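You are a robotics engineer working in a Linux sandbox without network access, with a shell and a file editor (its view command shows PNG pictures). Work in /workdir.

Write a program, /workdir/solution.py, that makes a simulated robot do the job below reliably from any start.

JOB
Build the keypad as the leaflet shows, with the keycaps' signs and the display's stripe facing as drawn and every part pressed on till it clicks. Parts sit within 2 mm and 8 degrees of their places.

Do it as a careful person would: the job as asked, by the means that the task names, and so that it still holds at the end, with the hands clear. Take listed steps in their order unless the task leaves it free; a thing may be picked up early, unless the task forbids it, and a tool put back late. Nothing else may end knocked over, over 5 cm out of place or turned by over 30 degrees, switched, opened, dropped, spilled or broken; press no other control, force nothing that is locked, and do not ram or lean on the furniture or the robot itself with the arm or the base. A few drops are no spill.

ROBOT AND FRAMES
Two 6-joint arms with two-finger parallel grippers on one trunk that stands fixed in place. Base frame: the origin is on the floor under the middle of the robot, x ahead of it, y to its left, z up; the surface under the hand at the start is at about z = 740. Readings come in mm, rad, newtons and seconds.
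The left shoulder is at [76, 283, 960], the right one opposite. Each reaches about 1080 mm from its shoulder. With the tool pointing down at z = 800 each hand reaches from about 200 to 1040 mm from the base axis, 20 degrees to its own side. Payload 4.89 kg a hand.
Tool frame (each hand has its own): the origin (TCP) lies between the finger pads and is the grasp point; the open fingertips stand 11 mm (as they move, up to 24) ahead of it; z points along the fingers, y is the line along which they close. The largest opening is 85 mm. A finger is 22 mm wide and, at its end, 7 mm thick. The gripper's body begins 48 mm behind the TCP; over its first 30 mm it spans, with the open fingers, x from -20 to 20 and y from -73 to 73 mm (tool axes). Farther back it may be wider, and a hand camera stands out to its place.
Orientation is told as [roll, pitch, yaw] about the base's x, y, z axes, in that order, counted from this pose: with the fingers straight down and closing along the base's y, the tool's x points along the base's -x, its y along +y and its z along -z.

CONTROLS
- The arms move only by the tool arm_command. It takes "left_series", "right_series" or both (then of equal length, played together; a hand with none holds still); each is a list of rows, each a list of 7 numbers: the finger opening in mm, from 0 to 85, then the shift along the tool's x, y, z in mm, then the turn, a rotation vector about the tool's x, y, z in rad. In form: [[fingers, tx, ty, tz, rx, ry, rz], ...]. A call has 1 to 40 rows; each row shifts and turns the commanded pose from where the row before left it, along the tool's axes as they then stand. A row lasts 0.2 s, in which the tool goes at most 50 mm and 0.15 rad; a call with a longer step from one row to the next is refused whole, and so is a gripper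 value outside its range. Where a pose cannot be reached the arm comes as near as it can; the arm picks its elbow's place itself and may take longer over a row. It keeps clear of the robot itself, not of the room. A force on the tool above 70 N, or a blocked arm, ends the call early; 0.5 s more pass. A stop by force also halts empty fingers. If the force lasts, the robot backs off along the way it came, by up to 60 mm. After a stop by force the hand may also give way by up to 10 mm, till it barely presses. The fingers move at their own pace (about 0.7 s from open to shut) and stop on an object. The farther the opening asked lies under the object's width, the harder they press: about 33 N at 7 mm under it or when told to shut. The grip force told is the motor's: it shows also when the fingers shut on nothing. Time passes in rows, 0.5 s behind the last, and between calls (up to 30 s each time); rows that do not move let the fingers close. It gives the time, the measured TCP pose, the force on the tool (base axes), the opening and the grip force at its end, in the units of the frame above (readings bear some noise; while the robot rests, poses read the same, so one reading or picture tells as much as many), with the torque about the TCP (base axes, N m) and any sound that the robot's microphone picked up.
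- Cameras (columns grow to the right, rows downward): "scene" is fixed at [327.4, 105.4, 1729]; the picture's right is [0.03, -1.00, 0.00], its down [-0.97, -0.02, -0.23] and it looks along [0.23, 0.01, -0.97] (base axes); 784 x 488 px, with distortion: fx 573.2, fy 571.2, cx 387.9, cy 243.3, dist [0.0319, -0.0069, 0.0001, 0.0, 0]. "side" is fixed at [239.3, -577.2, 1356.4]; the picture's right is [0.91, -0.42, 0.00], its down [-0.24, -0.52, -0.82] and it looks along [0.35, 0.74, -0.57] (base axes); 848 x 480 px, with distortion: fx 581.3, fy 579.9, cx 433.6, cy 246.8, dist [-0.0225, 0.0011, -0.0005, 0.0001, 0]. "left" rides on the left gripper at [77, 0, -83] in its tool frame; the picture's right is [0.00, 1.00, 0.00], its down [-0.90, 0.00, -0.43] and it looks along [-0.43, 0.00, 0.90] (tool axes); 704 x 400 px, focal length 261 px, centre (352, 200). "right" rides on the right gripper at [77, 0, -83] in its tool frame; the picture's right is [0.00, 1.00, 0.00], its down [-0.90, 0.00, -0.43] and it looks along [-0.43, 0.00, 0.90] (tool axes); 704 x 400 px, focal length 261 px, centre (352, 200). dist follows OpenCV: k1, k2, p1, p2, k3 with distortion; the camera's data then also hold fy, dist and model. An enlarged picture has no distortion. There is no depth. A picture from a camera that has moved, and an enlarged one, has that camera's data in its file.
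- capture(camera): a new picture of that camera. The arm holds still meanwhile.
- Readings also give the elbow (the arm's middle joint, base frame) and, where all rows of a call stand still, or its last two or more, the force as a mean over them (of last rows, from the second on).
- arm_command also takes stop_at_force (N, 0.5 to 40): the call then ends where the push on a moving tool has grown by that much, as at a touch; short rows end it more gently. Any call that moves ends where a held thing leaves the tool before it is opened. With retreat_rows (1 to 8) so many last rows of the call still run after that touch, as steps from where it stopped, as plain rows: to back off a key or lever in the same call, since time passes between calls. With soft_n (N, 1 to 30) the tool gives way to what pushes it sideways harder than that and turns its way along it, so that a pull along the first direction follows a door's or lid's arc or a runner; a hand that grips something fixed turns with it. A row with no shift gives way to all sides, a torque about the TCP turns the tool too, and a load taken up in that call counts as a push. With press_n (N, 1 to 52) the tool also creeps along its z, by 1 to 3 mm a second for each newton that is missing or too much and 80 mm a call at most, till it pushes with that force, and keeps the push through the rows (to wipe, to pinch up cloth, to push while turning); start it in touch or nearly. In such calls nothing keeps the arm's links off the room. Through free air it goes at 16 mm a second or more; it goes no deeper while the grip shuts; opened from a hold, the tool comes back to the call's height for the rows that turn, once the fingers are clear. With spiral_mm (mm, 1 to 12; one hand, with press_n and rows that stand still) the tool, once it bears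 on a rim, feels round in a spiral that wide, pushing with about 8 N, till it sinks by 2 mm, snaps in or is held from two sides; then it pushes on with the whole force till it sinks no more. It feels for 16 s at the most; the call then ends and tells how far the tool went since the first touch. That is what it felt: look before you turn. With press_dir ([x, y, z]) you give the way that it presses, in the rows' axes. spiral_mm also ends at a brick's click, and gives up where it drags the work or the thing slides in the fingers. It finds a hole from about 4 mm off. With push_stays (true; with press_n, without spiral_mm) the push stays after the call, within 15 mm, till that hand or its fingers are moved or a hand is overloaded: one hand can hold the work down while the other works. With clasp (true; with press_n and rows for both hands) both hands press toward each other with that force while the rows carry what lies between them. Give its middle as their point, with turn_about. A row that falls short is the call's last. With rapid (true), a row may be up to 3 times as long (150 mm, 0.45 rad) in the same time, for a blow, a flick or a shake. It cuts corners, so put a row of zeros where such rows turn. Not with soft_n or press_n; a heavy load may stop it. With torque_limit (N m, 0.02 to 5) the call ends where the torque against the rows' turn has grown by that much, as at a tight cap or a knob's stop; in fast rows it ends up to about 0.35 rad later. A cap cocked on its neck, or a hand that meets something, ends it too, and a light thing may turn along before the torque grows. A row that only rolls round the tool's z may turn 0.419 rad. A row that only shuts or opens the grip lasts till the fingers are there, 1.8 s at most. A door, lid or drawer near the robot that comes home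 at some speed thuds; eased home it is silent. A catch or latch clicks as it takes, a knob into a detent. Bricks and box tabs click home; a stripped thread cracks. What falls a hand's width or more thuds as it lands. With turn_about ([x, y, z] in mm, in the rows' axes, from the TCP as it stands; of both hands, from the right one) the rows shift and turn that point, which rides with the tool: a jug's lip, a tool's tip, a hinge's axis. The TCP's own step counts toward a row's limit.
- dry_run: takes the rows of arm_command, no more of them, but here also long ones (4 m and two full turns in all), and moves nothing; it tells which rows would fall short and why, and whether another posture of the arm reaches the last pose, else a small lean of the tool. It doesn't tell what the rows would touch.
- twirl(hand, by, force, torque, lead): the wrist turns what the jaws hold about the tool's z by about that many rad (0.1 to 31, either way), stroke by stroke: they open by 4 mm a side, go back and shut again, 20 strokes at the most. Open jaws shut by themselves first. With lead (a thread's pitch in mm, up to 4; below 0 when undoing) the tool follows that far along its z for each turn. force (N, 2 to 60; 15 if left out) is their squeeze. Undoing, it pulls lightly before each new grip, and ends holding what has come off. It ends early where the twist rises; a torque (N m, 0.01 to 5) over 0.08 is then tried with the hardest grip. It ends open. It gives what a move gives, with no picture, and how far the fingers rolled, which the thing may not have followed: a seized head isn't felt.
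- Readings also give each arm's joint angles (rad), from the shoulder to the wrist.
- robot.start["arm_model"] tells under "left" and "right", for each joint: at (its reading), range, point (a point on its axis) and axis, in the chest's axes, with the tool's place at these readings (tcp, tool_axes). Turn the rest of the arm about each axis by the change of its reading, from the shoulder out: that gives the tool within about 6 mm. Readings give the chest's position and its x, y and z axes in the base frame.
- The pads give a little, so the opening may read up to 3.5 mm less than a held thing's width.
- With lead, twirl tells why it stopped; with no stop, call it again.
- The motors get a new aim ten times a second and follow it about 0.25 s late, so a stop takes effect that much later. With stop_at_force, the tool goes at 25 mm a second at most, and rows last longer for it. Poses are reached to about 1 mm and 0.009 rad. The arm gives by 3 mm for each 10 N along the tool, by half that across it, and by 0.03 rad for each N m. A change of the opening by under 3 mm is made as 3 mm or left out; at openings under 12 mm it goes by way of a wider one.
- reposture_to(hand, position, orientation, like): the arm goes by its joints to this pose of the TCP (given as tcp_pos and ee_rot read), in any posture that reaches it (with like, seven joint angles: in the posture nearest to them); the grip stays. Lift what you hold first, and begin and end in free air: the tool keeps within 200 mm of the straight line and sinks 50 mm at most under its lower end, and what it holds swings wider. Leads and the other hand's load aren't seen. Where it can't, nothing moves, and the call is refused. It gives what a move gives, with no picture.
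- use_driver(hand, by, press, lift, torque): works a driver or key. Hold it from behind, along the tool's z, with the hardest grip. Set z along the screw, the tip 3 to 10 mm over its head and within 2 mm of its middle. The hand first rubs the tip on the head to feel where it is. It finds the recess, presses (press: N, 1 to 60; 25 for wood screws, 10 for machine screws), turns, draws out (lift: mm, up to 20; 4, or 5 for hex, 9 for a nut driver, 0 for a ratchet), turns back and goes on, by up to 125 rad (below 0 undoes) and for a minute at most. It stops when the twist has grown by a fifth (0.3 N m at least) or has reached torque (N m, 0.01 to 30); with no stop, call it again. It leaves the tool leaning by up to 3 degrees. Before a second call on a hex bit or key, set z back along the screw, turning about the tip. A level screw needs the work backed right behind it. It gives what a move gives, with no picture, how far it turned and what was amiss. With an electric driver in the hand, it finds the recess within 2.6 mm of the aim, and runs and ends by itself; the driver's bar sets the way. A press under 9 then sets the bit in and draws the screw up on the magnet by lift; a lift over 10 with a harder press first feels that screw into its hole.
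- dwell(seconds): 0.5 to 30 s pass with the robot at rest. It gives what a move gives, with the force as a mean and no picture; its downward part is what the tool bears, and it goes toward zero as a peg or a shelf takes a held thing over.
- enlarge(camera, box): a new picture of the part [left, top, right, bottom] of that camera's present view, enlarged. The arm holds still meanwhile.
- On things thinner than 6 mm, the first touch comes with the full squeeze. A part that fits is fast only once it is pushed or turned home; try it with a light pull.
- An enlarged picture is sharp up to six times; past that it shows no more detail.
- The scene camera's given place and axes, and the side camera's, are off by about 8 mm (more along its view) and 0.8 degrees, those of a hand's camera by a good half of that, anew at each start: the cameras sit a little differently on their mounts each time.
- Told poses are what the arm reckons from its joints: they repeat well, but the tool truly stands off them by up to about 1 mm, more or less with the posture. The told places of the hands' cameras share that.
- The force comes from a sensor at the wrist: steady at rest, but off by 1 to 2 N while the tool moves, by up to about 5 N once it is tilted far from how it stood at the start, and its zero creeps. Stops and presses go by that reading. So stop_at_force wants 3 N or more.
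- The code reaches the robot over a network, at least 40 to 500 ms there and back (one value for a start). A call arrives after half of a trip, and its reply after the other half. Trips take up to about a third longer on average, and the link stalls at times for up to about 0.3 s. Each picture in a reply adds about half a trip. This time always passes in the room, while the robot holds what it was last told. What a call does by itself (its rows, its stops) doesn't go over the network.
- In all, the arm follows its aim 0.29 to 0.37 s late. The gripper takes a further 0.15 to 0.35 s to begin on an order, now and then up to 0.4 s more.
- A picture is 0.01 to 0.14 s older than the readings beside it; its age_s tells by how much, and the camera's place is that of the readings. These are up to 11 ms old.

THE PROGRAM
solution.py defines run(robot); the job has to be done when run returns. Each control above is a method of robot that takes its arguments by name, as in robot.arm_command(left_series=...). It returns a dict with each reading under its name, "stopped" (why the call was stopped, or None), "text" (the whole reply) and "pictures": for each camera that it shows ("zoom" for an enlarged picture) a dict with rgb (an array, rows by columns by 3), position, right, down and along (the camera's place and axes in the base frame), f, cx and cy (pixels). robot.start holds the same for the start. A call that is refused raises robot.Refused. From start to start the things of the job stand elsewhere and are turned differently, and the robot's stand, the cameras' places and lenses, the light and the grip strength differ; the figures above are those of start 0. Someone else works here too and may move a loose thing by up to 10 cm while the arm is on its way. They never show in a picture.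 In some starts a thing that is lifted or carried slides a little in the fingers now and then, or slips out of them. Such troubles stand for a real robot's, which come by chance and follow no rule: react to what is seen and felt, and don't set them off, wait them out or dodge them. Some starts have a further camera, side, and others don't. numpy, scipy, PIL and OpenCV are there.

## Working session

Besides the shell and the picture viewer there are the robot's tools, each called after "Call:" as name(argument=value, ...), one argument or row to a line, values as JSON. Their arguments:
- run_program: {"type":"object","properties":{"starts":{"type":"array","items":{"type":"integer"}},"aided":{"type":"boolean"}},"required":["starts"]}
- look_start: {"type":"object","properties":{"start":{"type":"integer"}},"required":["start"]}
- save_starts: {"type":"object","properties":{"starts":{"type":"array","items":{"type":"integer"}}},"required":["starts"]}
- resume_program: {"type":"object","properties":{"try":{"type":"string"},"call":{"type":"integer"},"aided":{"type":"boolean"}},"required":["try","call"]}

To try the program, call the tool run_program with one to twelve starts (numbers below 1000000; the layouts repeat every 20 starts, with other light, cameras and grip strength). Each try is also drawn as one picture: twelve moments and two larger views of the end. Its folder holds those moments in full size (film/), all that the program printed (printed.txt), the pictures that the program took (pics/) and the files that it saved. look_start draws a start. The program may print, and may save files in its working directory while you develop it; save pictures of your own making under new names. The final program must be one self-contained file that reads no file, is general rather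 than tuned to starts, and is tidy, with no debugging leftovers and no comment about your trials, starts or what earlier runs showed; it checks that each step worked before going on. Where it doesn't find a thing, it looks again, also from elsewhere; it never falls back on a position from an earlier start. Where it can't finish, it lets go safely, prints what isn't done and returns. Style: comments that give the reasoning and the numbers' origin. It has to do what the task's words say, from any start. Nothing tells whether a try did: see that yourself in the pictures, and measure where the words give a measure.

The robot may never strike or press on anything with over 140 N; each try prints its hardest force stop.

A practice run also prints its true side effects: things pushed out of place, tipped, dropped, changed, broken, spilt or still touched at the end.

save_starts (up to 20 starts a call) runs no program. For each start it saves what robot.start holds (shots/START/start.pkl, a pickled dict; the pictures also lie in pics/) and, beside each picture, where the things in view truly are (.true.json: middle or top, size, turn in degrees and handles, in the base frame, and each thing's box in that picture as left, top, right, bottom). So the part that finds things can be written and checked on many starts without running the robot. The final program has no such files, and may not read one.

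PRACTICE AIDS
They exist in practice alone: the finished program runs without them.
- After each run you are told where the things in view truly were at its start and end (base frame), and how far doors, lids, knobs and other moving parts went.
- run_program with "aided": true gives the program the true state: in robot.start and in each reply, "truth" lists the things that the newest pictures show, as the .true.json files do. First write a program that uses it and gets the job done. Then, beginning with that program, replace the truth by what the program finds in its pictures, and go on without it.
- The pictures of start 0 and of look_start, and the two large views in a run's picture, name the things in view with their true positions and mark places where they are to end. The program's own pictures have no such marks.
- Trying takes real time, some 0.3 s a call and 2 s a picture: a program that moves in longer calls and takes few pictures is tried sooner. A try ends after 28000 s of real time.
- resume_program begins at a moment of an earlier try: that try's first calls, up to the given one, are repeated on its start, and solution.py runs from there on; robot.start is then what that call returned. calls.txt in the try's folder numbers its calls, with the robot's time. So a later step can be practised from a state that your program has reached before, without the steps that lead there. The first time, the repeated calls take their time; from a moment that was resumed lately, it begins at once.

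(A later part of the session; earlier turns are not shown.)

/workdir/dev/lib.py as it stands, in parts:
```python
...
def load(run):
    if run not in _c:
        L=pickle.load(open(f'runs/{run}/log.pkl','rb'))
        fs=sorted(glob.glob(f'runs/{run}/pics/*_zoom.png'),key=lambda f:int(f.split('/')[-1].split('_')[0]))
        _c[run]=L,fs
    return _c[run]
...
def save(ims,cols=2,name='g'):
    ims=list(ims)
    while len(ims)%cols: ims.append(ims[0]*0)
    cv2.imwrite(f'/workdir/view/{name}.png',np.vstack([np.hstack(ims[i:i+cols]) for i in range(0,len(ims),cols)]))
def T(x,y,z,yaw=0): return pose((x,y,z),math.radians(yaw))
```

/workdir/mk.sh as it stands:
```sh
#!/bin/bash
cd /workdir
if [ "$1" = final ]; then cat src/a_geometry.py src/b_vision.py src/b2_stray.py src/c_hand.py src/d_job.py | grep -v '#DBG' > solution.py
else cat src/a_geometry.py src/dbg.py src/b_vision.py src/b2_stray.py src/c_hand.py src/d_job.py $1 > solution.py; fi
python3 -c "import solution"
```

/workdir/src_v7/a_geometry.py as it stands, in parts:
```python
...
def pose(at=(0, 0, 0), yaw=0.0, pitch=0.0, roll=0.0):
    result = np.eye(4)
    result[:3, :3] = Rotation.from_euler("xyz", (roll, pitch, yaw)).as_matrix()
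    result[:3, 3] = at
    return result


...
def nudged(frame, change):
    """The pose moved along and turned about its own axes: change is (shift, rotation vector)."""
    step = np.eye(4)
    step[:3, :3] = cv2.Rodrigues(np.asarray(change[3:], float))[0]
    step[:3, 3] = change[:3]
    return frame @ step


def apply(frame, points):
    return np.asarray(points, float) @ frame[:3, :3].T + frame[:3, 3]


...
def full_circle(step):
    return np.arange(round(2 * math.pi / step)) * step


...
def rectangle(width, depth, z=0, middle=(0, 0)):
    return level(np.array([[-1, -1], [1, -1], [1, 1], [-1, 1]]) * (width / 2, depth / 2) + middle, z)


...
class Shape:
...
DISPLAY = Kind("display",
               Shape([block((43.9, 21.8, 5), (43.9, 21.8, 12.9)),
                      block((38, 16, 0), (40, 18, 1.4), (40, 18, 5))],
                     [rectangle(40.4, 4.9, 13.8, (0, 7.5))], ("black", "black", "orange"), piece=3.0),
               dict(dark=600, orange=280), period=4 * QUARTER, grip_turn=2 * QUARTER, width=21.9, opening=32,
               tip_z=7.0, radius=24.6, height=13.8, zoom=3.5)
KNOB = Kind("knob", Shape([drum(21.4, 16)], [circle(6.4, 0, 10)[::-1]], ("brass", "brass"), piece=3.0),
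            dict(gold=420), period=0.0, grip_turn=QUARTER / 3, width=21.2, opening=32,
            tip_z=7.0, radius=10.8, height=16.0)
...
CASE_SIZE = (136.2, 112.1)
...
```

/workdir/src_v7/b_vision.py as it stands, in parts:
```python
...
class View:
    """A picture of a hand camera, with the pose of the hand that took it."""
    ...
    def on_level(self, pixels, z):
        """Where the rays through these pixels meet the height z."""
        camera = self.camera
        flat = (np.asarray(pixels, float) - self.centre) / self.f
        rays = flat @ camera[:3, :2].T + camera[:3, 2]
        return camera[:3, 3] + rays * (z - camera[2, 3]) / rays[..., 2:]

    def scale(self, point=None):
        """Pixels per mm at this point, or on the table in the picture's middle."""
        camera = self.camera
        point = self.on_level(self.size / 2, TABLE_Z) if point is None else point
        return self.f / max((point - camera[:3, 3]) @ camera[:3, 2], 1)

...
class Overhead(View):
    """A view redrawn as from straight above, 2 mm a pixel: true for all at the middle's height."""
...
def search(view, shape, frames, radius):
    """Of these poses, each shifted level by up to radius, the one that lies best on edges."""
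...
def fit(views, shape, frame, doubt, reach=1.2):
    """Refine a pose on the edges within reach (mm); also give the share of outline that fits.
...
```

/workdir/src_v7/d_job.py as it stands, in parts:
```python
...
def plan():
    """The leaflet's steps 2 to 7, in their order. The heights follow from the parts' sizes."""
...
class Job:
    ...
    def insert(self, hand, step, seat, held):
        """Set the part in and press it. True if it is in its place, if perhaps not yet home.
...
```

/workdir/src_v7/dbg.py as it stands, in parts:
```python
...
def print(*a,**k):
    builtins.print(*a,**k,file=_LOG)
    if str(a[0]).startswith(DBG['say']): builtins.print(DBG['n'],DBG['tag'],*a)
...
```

```bash
cd /workdir; cat dev/lib.py dev/mont2.py dev/fin.py; cat src/b2_stray.py
```

```text
import sys,glob,pickle,os
sys.path.insert(0,'/workdir')
os.chdir('/workdir')
from solution import *
import builtins; print=builtins.print
class FH:
    def __init__(s,e): s.pose=e['pose']; s.gap=e['gap']; s.mount=e['mount']; s.side=e['side']; s.plate_z=759.5; s.calibrated=True
    fingers=Hand.fingers
_c={}
def load(run):
    if run not in _c:
        L=pickle.load(open(f'runs/{run}/log.pkl','rb'))
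        fs=sorted(glob.glob(f'runs/{run}/pics/*_zoom.png'),key=lambda f:int(f.split('/')[-1].split('_')[0]))
        _c[run]=L,fs
    return _c[run]
def view(run,i,final=True):
    L,fs=load(run); e=dict(L['views'][i])
    if final and L['mounts']: e['mount']=L['mounts'][e['side']]
    return View(dict(e['pic'],rgb=cv2.imread(fs[i])[...,::-1].copy()),FH(e))
def draw(v,shape,frame,k=2,gain=1.0,crop=None,img=None,col=(0,255,0)):
    im=cv2.resize(np.clip(v.rgb[...,::-1]*gain,0,255).astype('u1'),None,fx=k,fy=k,interpolation=cv2.INTER_CUBIC) if img is None else img
    if shape is not None:
        a,b=outline(v,shape,frame)
        for p,q in zip(v.project(apply(frame,a)),v.project(apply(frame,b))):
            cv2.line(im,tuple(((p+.5)*k*16-8).astype(int)),tuple(((q+.5)*k*16-8).astype(int)),col,1,cv2.LINE_AA,4)
    if crop:
        c=(v.project(apply(frame,(0,0,7)))*k).astype(int); im=cv2.getRectSubPix(im,crop,tuple(map(float,c)))
    return im
def save(ims,cols=2,name='g'):
    ims=list(ims)
    while len(ims)%cols: ims.append(ims[0]*0)
    cv2.imwrite(f'/workdir/view/{name}.png',np.vstack([np.hstack(ims[i:i+cols]) for i in range(0,len(ims),cols)]))
def T(x,y,z,yaw=0): return pose((x,y,z),math.radians(yaw))
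import sys,glob
from PIL import Image,ImageDraw
run=sys.argv[1]; ids=sys.argv[2].split(',')
o=Image.new('RGB',(400*4,228*((len(ids)+3)//4)))
    im=Image.open(f'/workdir/runs/{run}/pics/{int(i):03d}_zoom.png').resize((400,228),Image.LANCZOS); ImageDraw.Draw(im).text((4,4),i,fill=(255,0,0)); o.paste(im,((k%4)*400,(k//4)*228))
o.save('/workdir/view/g.png')
import sys,glob,re
from PIL import Image,ImageDraw
runs=sorted(glob.glob(f'/workdir/runs/{sys.argv[1]}*'),key=lambda r:int(r.split('start')[-1]))
ims=[]
for r in runs:
    f=sorted(glob.glob(r+'/pics/*_zoom.png'),key=lambda f:int(f.split('/')[-1].split('_')[0]))[-1]
    im=Image.open(f).crop((132,0,592,400)).resize((368,320)); ImageDraw.Draw(im).text((4,4),r.split('/')[-1],fill=(255,0,0)); ims.append(im)
o=Image.new('RGB',(368*4,320*((len(ims)+3)//4)))
for k,i in enumerate(ims): o.paste(i,((k%4)*368,(k//4)*320))
o.save('/workdir/view/g.png')


# ---------------------------------------------------------------- finding a part that lies anyhow

# Each paint's tint (as from tints) and its spread, taken from close-ups. White differs from the
# plate by little, so the greys are shifted by what the plate shows in the same picture.
PAINTS = dict(wood=((0, 0, -0.1), (0.04, 0.06, 0.35)),
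              plate=((-0.17, -0.30, -0.14), (0.025, 0.03, 0.28)),
              wall=((-0.06, -0.13, -0.3), (0.05, 0.07, 0.25)),
              hole=((-0.35, -0.1, -1.1), (0.22, 0.17, 0.6)),
              steel=((-0.15, -0.27, -0.2), (0.04, 0.05, 0.5)),
              white=((-0.11, -0.21, 0), (0.04, 0.05, 0.5)),
              black=((-0.13, -0.23, -1.3), (0.1, 0.14, 0.4)),
              red=((0.95, -0.15, -0.7), (0.25, 0.15, 0.5)),
              orange=((0.49, 0.65, -0.5), (0.1, 0.25, 0.5)),
              yellow=((0.07, 1.0, -0.3), (0.1, 0.3, 0.5)),
              brass=((0.1, 0.8, -0.3), (0.17, 0.35, 0.6)),
              green=((-0.85, 0.38, -0.7), (0.2, 0.15, 0.5)),
              blue=((-0.6, -0.85, -0.6), (0.15, 0.15, 0.5)),
              purple=((0.25, -0.92, -0.8), (0.12, 0.17, 0.5)))
GREYS = ("plate", "wall", "steel", "white", "black")


def depth_outside(solid, points):
    """How far the points lie outside a convex solid (a little less by its corners)."""
    planes = np.unique(ConvexHull(solid).equations.round(4), axis=0)
    return (points @ planes[:, :3].T + planes[:, 3]).max(-1)


class Skin:
    """Points strewn evenly over a part's surface, with their normals and paints."""

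    def __init__(self, kind, count=500):
        shape, hulls = kind.shape, [ConvexHull(solid) for solid in kind.shape.solids]
        self.area = sum(hull.area for hull in hulls) / count  # mm^2 a point
        points, normals, paints = [], [], []
        for hull, paint in zip(hulls, shape.paints):
            a, b, c = hull.points[hull.simplices].transpose(1, 0, 2)
            areas = norm(np.cross(b - a, c - a), axis=1).cumsum() / 2
            ticks = np.arange(0.5, areas[-1] / self.area)
            face = np.searchsorted(areas, ticks * self.area)
            far, across = np.outer((0.7549, 0.5698), ticks)[..., None] % 1  # the R2 sequence
            strewn = a[face] + np.sqrt(far) * ((b - a)[face] + across * (c - b)[face])
            bare = np.ones(len(ticks), bool)
            for other in hulls:
                bare &= other is hull or depth_outside(other.points, strewn) > 0.05
            points.append(strewn[bare])
            normals.append(hull.equations[face[bare], :3])
            paints += [paint] * bare.sum()
        self.points, self.normals = np.vstack(points), np.vstack(normals)
        for mark, paint in zip(shape.marks, shape.paints[len(hulls):]):
            for n in np.flatnonzero(self.normals[:, 2] * facing(mark) > 0.99):
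                if cv2.pointPolygonTest(mark[:, :2].astype("f4"), self.points[n, :2].tolist(), False) > 0:
                    paints[n] = paint
        self.palette, self.paints = np.unique(paints, return_inverse=True)


class Surroundings:
    """What is known to stand on the table: convex solids, each with the paints that it may show."""

    def __init__(self, things, leaflet, table):
        self.things = sorted(things, key=lambda thing: thing[1][:, 2].max())
        self.leaflet, self.table = leaflet, table

    def room_round(self, middle):
        """A function that tells how far points within 160 mm are from the nearest thing (6 at most)."""
        size = np.array([320, 320, 64])  # of a grid of 1 mm
        corner = np.r_[middle[:2] - 160, self.table - 10]
        field = np.tile(np.minimum(np.arange(size[2], dtype="f4") - 10, 6), (*size[:2], 1))
        for _, solid in self.things:
            low, high = np.clip((solid.min(0) - 6, solid.max(0) + 7) - corner, 0, size).astype(int)
            box = tuple(map(slice, low, high))
            if np.ptp(solid[:, 2]) > 0.1 and (high > low).all():
                grid = np.mgrid[box].transpose(1, 2, 3, 0) + corner
                field[box] = np.minimum(field[box], depth_outside(solid, grid))

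        def room(at):
            low = map_coordinates(field, np.moveaxis(at - corner, -1, 0), order=1, mode="nearest")
            return np.minimum(low, depth_outside(self.leaflet, at))  # it is too tall for the grid

        return room

    def evidence(self, view, palette):
        """For each paint and pixel: 1 if it shows that paint rather than what ought to be there,
        -1 for the reverse, 0 if there's no telling. Also the height of what ought to be there."""
        things = [(("wood",), level([(0, 0)], self.table)), *self.things, (("white", "black"), self.leaflet)]
        index = np.zeros(view.hidden.shape, "u1")
        for n, (_, solid) in enumerate(things[1:], 1):
            cv2.fillConvexPoly(index, view.silhouette(solid), n)
        tint = tints(view)
        ought = {paint: np.array([paint in paints for paints, _ in things])[index] for paint in PAINTS}
        plate = ought["plate"] & (view.hidden == 0)
        cast = (np.median(tint[plate], 0) - PAINTS["plate"][0]) * (1, 1, 0) if plate.sum() > 2000 else 0

        def density(paint):
            usual, spread = PAINTS[paint]
            off = (((tint - usual - cast * (paint in GREYS)) / spread) ** 2).sum(2)
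            return (1 + off / 6) ** -4.5 / np.prod(spread)  # Student's t: shade and glare give long tails

        # Outlines are known to about a millimetre, so either side's paint will do near them.
        brush = np.ones((2 * round(0.5 * view.scale()) + 3,) * 2)
        known = np.max([density(paint) * cv2.dilate(where.astype("u1"), brush)
                        for paint, where in ought.items() if where.any()], 0)
        gains = np.array([(seen - known) / (seen + known + 3) for seen in map(density, palette)])
        heights = np.array([solid[:, 2].max() for _, solid in things])
        return (gains * (view.hidden == 0)).astype("f4"), heights[index]


def suspects(kind, views, around, grid):
    """(strength, point) where on a grid the views show the part's paints and nothing explains them."""
    points = grid.reshape(-1, 3)
    total, count = np.zeros((2, len(points)))
    for view in views:
        gains, heights = around.evidence(view, set(kind.shape.paints))
        blurred = cv2.GaussianBlur(gains.max(0), (0, 0), 4 * view.scale())
        pixels = view.project(points)
        x, y = np.clip(pixels, 0, view.size - 1).astype(int).T
        shown = view.shows(pixels) & (heights[y, x] < points[:, 2] + 9)
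        total, count = total + blurred[y, x] * shown, count + shown
    strength = (total / np.maximum(count, 1)).reshape(grid.shape[:2])  # glare moves from view to view
    peaks = (strength > 0.1) & (strength == cv2.dilate(strength, np.ones((9, 9))))
    return zip(strength[peaks], grid[peaks])


def likeness(skin, sights, frames):
    """For each pose, how many mm^2 in the pictures speak for the part lying there, less those against."""
    turned = frames[:, :3, :3].transpose(0, 2, 1).astype("f4")
    points = skin.points.astype("f4") @ turned + frames[:, None, :3, 3].astype("f4")
    total = np.zeros(len(frames))
    for view, gains, heights in sights:
        toward = (turned @ (view.camera[:3, 3] - frames[:, :3, 3])[..., None])[..., 0]
        shown = toward / norm(toward, axis=1, keepdims=True) @ skin.normals.T
        which, point = np.nonzero(shown > 0.1)
        at = points[which, point]
        x, y = np.clip(view.project(at) + 0.5, 0, view.size - 1).astype(int).T
        gain = gains[skin.paints[point], y, x]
        gain[(gain < 0) & (at[:, 2] < heights[y, x])] *= 0.2  # there the part may be hidden
        total += np.bincount(which, gain * shown[which, point], len(frames))
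    return total * skin.area / len(sights)


def bore_shows(views, frame):
    """Above 0 if a knob's underside, where it is in sight, has the dark bore that its top lacks."""
    total = 0
    for view in views:
        eye = apply(inverse(frame), view.camera[:3, 3])
        rings = [view.project(apply(frame, circle(diameter))).astype(int) for diameter in (3, 13)]
        if -eye[2] > 0.2 * norm(eye) and view.shows(rings[1]).all():
            middle, rim = (np.median(view.lab[ring[:, 1], ring[:, 0], 0]) + 1 for ring in rings)
            total += math.log(rim / middle) - 0.2
    return total


def find_pose(kind, views, around, near, dice):
    """The pose of a part that lies near a point, any way up, and its fit by colour and by outline.

    Thousands of random poses are scored by colour. The best are jostled, ever more gently,
    and the last few are laid on the edges. Then all is done again from where that ended.
    """
    skin, room = Skin(kind), around.room_round(near)
    sights = [(view, *around.evidence(view, skin.palette)) for view in views]
    middle = pose((0, 0, kind.height / 2))

    def score(frames):
        sunk = -room(skin.points[::6] @ frames[:, :3, :3].transpose(0, 2, 1) + frames[:, None, :3, 3])
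        mm2 = likeness(skin, sights, frames) - 6 * skin.area * np.clip((sunk - 1) / 8, 0, 0.5).sum(1)
        return mm2 / (skin.area * len(skin.points) / 4)  # a quarter of a surface shows at a time

    def jostled(frames, shift, turn):
        steps = np.tile(np.eye(4), (len(frames), 1, 1))
        steps[:, :3, :3] = Rotation.from_rotvec(dice.normal(0, turn, (len(frames), 3))).as_matrix()
        steps[:, :3, 3] = dice.normal(0, shift, (len(frames), 3))
        return frames @ middle @ steps @ inverse(middle)

    results = []
    for spread in (9, 3, 3):
        frames = jostled(np.tile(pose(near) @ inverse(middle), (4000, 1, 1)), spread, 3)
        scores = score(frames)
        for kept, shift in zip((300, 150, 100, 60, 40, 30, 20, 12), (3, 2, 1.5, 1.2, 1, 0.8, 0.6, 0.4)):
            frames = frames[np.argsort(-scores)[:kept]]
            tries = jostled(np.repeat(frames, 1800 // kept, 0), shift, shift / 7).reshape(kept, -1, 4, 4)
            tries[:, 0] = frames
            scores = score(tries.reshape(-1, 4, 4)).reshape(kept, -1)
            frames, scores = tries[np.arange(kept), scores.argmax(1)], scores.max(1)
        for frame in frames:
            frame, share = fit(views, kind.shape, frame, (1.5, 1.5, 1.5, 0.15, 0.15, 0.15), 1.6)
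            results.append((frame, score(frame[None])[0], share))
        frame, colour, share = max(results, key=lambda result: result[1] + result[2])
        near = kind.middle(frame)
        print("   pose", P6(frame @ middle), round(colour, 2), round(share, 2))  #DBG
        if colour < -0.1 or (share > 0.6 and spread < 9):  # plainly not there, or plainly found
            break
    flipped = frame @ pose((0, 0, kind.height), roll=math.pi)
    if kind is KNOB and bore_shows(views, flipped) > bore_shows(views, frame):
        frame = flipped
    return frame, colour, share


def identify(kind, rivals, views, around, near, dice):
    """As find_pose, but with no fit at all if one of the rival kinds fits the same thing better.

    A part in like paints can pass for the one sought, with fits that multiply to 0.42 at most.
    """
    frame, colour, share = find_pose(kind, views, around, near, dice)
    middle = kind.middle(frame)
    for rival in rivals if colour > 0.15 and colour * share < 0.5 else ():
        other, *fits = find_pose(rival, views, around, middle, dice)
        print("EVENT rival", rival.name, np.array([colour, share]), np.array(fits), round(apart(rival.middle(other), middle), 1))  #DBG
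        if math.prod(fits) > colour * share and apart(rival.middle(other), middle) < rival.radius:
            return frame, 0, 0
    return frame, colour, share


# ---------------------------------------------------------------- gripping a part that lies anyhow

LEAN_BACK, LEAN_OVER = math.radians(-35), math.radians(65)  # farther, camera or wrist meet the table


def righting(held):
    """The lean at which to set a held part down, and a cost for what is then left to do.

    A part that ends within 35 degrees of upright falls on its foot. One that can't be brought
    so far is stood on its side (92 degrees, as a keycap rests), to be taken a second time.
    """
    if abs(held[1, 2]) > 0.7:  # held by top and underside: no lean turns it up
        return 0.0, 8.0
    tilt = wrap(math.atan2(-held[0, 2], held[2, 2]) - 0.6) + 0.6  # toward the camera
    options = []
    for rest, cost, slack in ((0, 0, math.radians(35)), (math.radians(92), 4, 0.1)):
        lean = np.clip(tilt - rest, LEAN_BACK / 2, LEAN_OVER)
        left = abs(tilt - rest - lean)
        options.append((lean, cost + 3 * left + 4 * (left > slack)))
    return min(options, key=lambda option: option[1])


def hand_cloud(width, opening):
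    """Points on the hand's underside and flanks, with all that the fingers sweep as they close."""
    points = []
    for z in np.r_[0:24:2, 24:45:3]:
        outer = opening / 2 + np.interp(z, (3, 6, 12, 30, 36), (7, 11, 14, 15, 20))
        points += [(x, y, z) for x in np.linspace(-11, 11, 9) for y in np.linspace(width / 2, outer, 5)
                   if z == 0 or abs(x) == 11 or y == outer]
    points += [(x, y, z) for x, z, half in ((-20, 70, 65), (20, 70, 65), (-100, 88, 30), (54, 112, 20))
               for y in np.linspace(0, half, 6)]  # the gripper's body, the camera, the wrist
    return np.vstack([points, np.array(points) * (1, -1, 1)])


def closing_poses(kind, frame):
    """Poses at a part's middle whose fingers close on opposite faces, along a line not too steep."""
    if kind is KNOB:  # round: close level, or nearly so
        frame = frame @ pose(yaw=math.atan2(frame[2, 1], frame[2, 0]))
    lines = [(math.cos(a), math.sin(a), 0) for a in full_circle(min(kind.grip_turn, QUARTER))]
    return [pose(kind.middle(frame), math.atan2(-x, y), roll=math.asin(z))
            for x, y, z in np.array(lines + [(0, 0, 1), (0, 0, -1)]) @ frame[:3, :3].T if abs(z) < 0.75]


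def free_grasps(kind, frame, closings, room):
    """Grasps of a part however it lies, each as (cost, pose, opening, width, room for the hand).

    For each closing pose and lean, the fingers take the place with most room and hold. The
    costs count a further round of taking and setting down as 4.
    """
    skin = Skin(kind, 1500)
    places = np.array([(x, 0, z) for x in np.arange(-16, 16.1, 1.5) for z in np.arange(-10, 18, 1.0)])
    leans = (LEAN_BACK, -0.45, -0.25, 0, 0.25, 0.5)
    for closing, lean in itertools.product(closings, leans):
        base = closing @ pose(pitch=lean)
        points = apply(inverse(base) @ frame, skin.points)
        width = np.ptp(points[:, 1])
        hold = 1  # the share of the lesser face that the pads cover
        for side in (-1, 1):
            face = points[side * points[:, 1] > (side * points[:, 1]).max() - 1.1]
            covered = (abs(face[:, 0] - places[:, :1]) < 10) & (face[:, 2] > places[:, 2:] + 1)
            hold = np.minimum(hold, covered.mean(1))
        enough = hold > (0.55 if kind is KNOB else 0.15)  # a round thing held off its middle squirts out
        if not enough.any():
            continue
        spots, hold = places[enough], hold[enough]
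        set_down, to_do = righting(inverse(base) @ frame)
        # Set down, the part should reach the table before the finger's corner does.
        upward = pose(pitch=set_down)[2, :3]
        fall = (points @ upward).min() - (spots @ upward - 11 * abs(upward[0])) + 1
        for spare, cramped in ((10, 0), (4.5, 1)):
            gap = room(apply(base, spots[:, None] + hand_cloud(width, width + spare))).min(1)
            costs = (to_do + cramped + 0.5 * abs(lean) + 2 * abs(closing[2, 1]) + 0.5 * np.maximum(fall, 0)
                     + 8 * np.maximum(0.6 - hold, 0) + 0.03 * abs(spots[:, 0])
                     + np.maximum(2.5 - gap, 0) + 8 * np.maximum(1 - gap, 0))
            n = costs.argmin()
            DBG["grasp"][round(costs[n], 4)] = np.array([np.degrees(lean), np.degrees(set_down), to_do, *spots[n][::2], hold[n], gap[n], fall[n], spare])  #DBG
            yield costs[n], base @ pose(spots[n]), width + spare, width, gap[n]


def free_pushes(kind, frame, room):
    """Ways to push a part 25 mm with the flank of the shut fingers, each as (cost, start, end)."""
    body, middle, fingers = apply(frame, Skin(kind).points), kind.middle(frame), hand_cloud(0, 0)
    for yaw, depth, aside, sense in itertools.product(full_circle(QUARTER / 6), (2, 4), (-5, 0, 5), (-1, 1)):
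        way, tips = sense * pose(yaw=yaw)[:3, 0], body[:, 2].max() - depth
        behind = ((body[body[:, 2] > tips] - middle) @ way).min() - 14  # half a finger, and 3 mm
        start = pose((*(middle + behind * way)[:2], tips), yaw) @ pose((0, aside, 0))
        gap = min(room(apply(start, fingers) + along * way).min() for along in (0, 14, 28))
        ahead = room(body + np.array([4, 8, 16, 25])[:, None, None] * way)  # the part's room on its way
        cost = 8 * max(1 - gap, 0) + 20 * np.maximum(-ahead, 0).mean() - ahead.mean() + 0.1 * abs(aside)
        yield cost, start, shifted(start, *(28 * way))
```

```bash
cd /workdir; cat runs/041_start300/pics/649_zoom.json; python3 - <<'E'
from PIL import Image,ImageDraw
ids=[309,310,647,649,651,653]
o=Image.new('RGB',(704*2,400*3))
for k,i in enumerate(ids):
    im=Image.open(f'runs/041_start300/pics/{i:03d}_zoom.png').resize((704,400)); ImageDraw.Draw(im).text((4,4),str(i),fill=(255,0,0)); o.paste(im,((k%2)*704,(k//2)*400))
o.save('view/g.png')
E
```

```text
{"position": [505.4, -45.8, 935.0], "right": [-0.9625, 0.2714, -0.0036], "down": [0.2428, 0.867, 0.4353], "along": [0.1213, 0.4181, -0.9003], "f": 417.4, "cx": 349.9, "cy": 288.6, "age_s": 0.041}
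```

View /workdir/view/g.png

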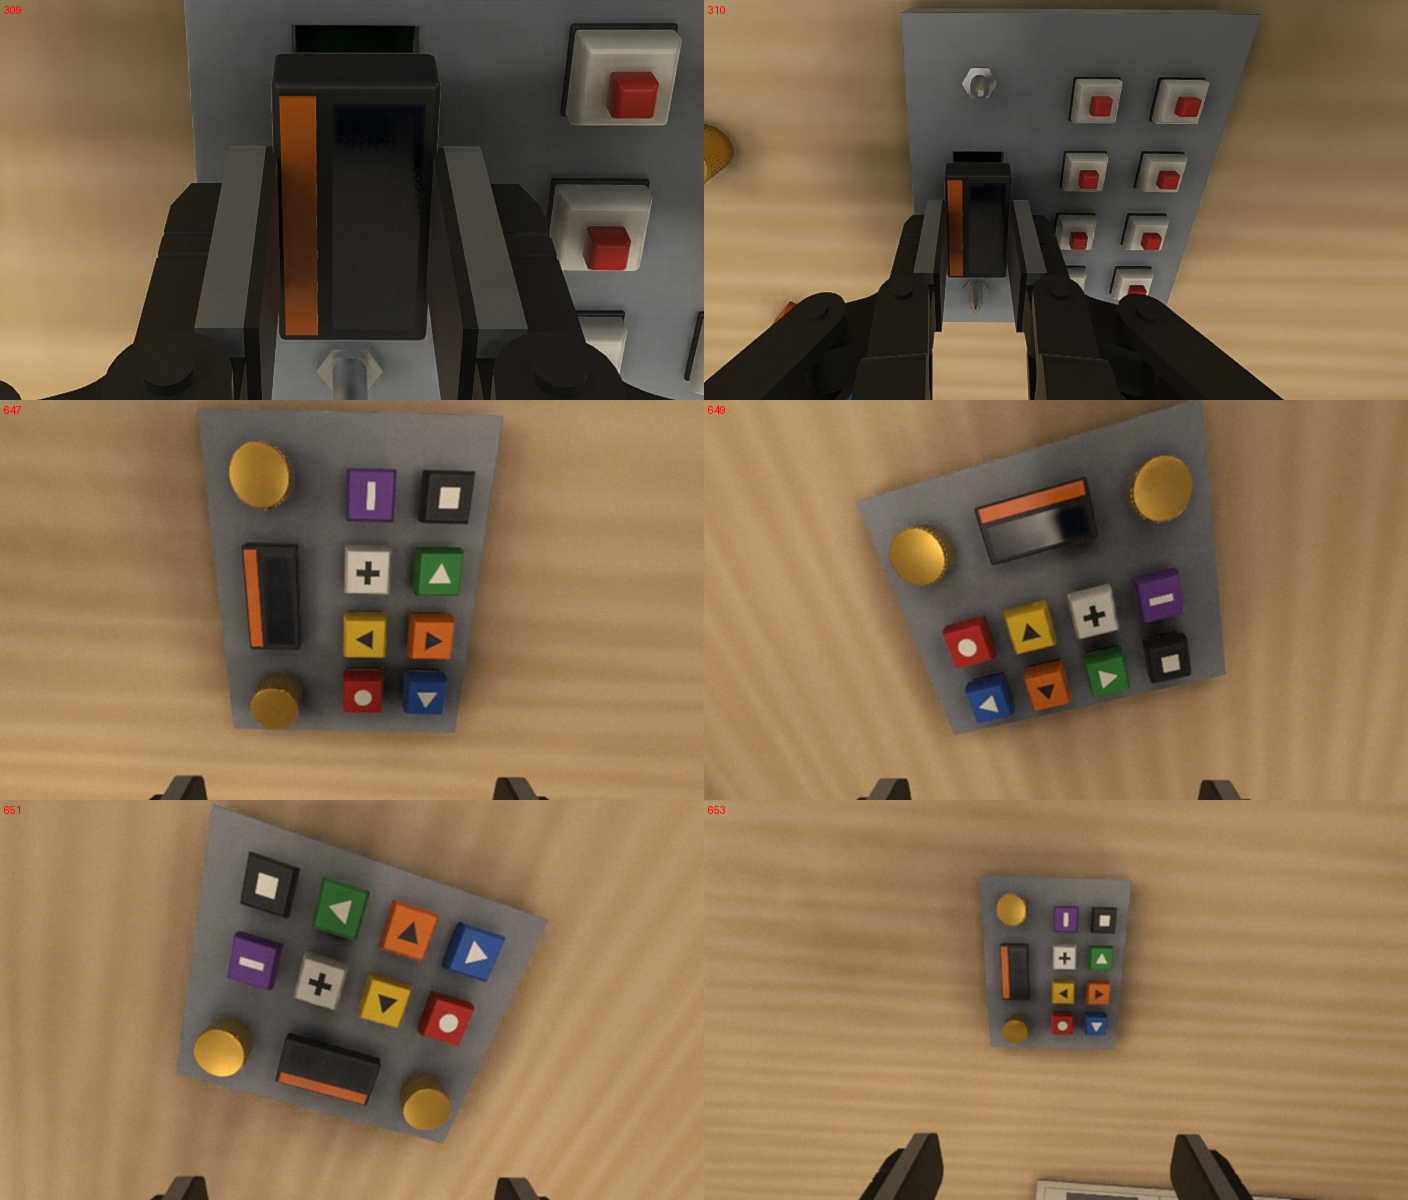

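```bash
cd /workdir; cat > dev/t30.py <<'E'
import sys,json
sys.path.insert(0,'/workdir/dev')
from lib import *
def P6(T): return '(%.1f %.1f %.1f | %.1f %.1f %.1f)'%(*T[:3,3],*np.degrees(Rotation.from_matrix(T[:3,:3]).as_euler('xyz')))
class H0:
    def __init__(s,cam): s.pose=cam; s.mount=np.eye(4); s.plate_z=759.5; s.calibrated=False
    def fingers(s): return []
def pv(run,i):
    j=json.load(open(f'runs/{run}/pics/{i:03d}_zoom.json'))
    cam=pose(j['position']); cam[:3,:3]=Rotation.from_matrix(np.array([j['right'],j['down'],j['along']]).T).as_matrix()
    return View(dict(j,rgb=cv2.imread(f'runs/{run}/pics/{i:03d}_zoom.png')[...,::-1].copy()),H0(cam))
steps=plan()
def whole(upto=None):
    so=[];ma=[rectangle(*CASE_SIZE)]
    for s in steps[9:]:
        so+= [apply(s.seat,x) for x in s.kind.shape.solids]
        ma+= [apply(s.seat,s.kind.shape.marks[0])] if s.kind is not KNOB else []
    return Shape(so,ma,piece=3.0,slack=0.4)
def case_in(v,W):
    mid=v.on_level(v.size/2,759.5)
    best=None
    ov=Overhead(v,mid,170)
    for z in (-8,0,8):
        g=search(ov,Shape([],[rectangle(*CASE_SIZE)]),[pose(mid,y) for y in full_circle(math.radians(3))],60)
        for t in (0,math.pi):
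            g2=search(v,W,[nudged(g@pose(yaw=t),(0,0,zz,0,0,tt)) for zz in range(-12,13,4) for tt in np.linspace(-.04,.04,5)],10)
            f,s=fit([v],W,g2,(5,5,10,.03,.03,.1),2.5)
            f,s=fit([v],W,f,(5,5,10,.03,.03,.1),1.5)
            if best is None or s>best[1]: best=f,s
        break
    return best
if __name__=='__main__':
    run=sys.argv[1]; W=whole()
    for grp in sys.argv[2:]:
        vs=[]
        for i in map(int,grp.split(',')):
            v=pv(run,i); f,s=case_in(v,W)
            v.hand.pose=v.hand_pose=inverse(f)@v.hand_pose   # case frame
            v.scale=lambda p=None,v=v: View.scale(v,np.zeros(3) if p is None else p)
            print(i,P6(f),round(s,2),'display share',round(fit([v],DISPLAY.shape,steps[8].seat,(1,1,0,0,0,0))[1],2))
            if s>0.6: vs.append(v)
        res=[]
        for z in (0,1.5,3,5):
            for r in (-.15,0,.15):
                for p in (-.08,0,.08):
                    res.append(fit(vs,DISPLAY.shape,nudged(steps[8].seat,(0,0,z,r,p,0)),(2,2,3,.15,.15,.1),2.0))
        res.sort(key=lambda r:-r[1])
        for f,s in res[:3]: print('   display off seat',P6(inverse(steps[8].seat)@f),round(s,2))
E
python3 dev/t30.py 041_start300 647,649,651 924,926,928,930,933,935; ls runs/041_start301/pics | grep png | tail -4
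```

```text
647 (522.5 -11.5 754.5 | -0.1 0.2 178.7) 0.94 display share 0.79
649 (516.4 -4.6 754.3 | -0.1 -0.0 178.7) 0.92 display share 0.85
651 (517.3 -19.1 754.0 | 0.1 0.2 178.7) 0.95 display share 0.99
   display off seat (-0.1 0.2 0.7 | 0.8 0.3 0.0) 0.89
   display off seat (-0.1 0.2 0.7 | 0.8 0.4 0.0) 0.88
   display off seat (-0.1 0.2 0.7 | 0.8 0.4 0.0) 0.88
924 (516.2 -18.0 754.0 | -0.0 0.2 177.9) 0.94 display share 0.96
926 (474.2 -26.5 748.5 | -2.4 -0.5 127.7) 0.1 display share 0.09
928 (520.5 -12.5 754.3 | -0.2 0.2 177.9) 0.9 display share 0.99
930 (511.3 -3.4 754.5 | -0.2 -0.1 177.8) 0.89 display share 1.0
933 (512.1 4.3 748.9 | 8.9 -2.4 179.1) 0.39 display share 0.1
935 (520.4 -10.1 754.1 | -0.2 0.3 177.9) 0.94 display share 0.97
   display off seat (0.0 -0.0 0.8 | -0.2 -0.3 0.1) 0.98
   display off seat (0.0 -0.0 0.8 | -0.2 -0.3 0.1) 0.98
   display off seat (0.0 -0.0 0.8 | -0.2 -0.3 0.1) 0.98
520_zoom.png
521_zoom.png
536_zoom.png
539_zoom.png
```

```bash
cd /workdir; python3 dev/t30.py 041_start301 539 | head -2; for r in 303 305 307; do n=$(ls runs/041_start$r/pics | grep png | tail -1 | cut -c1-3); python3 dev/t30.py 041_start$r $n | head -2; done; ./mk.sh
```

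```text
539 (545.7 116.7 762.7 | 0.4 -0.2 -88.7) 0.92 display share 0.94
   display off seat (-0.1 0.4 -0.1 | -0.3 0.0 0.0) 0.94
561 (652.9 -76.5 759.2 | -0.3 0.1 65.4) 0.91 display share 0.76
   display off seat (1.9 0.8 -4.5 | -2.2 2.8 0.2) 0.83
555 (554.1 10.0 755.3 | -0.0 -0.0 -173.3) 0.92 display share 0.67
   display off seat (-0.7 1.3 -0.7 | 4.3 1.6 0.1) 0.79
570 (340.2 166.3 759.4 | 0.1 0.1 168.2) 0.93 display share 0.74
   display off seat (-2.6 0.5 -5.9 | -4.1 -0.8 0.4) 0.79
```

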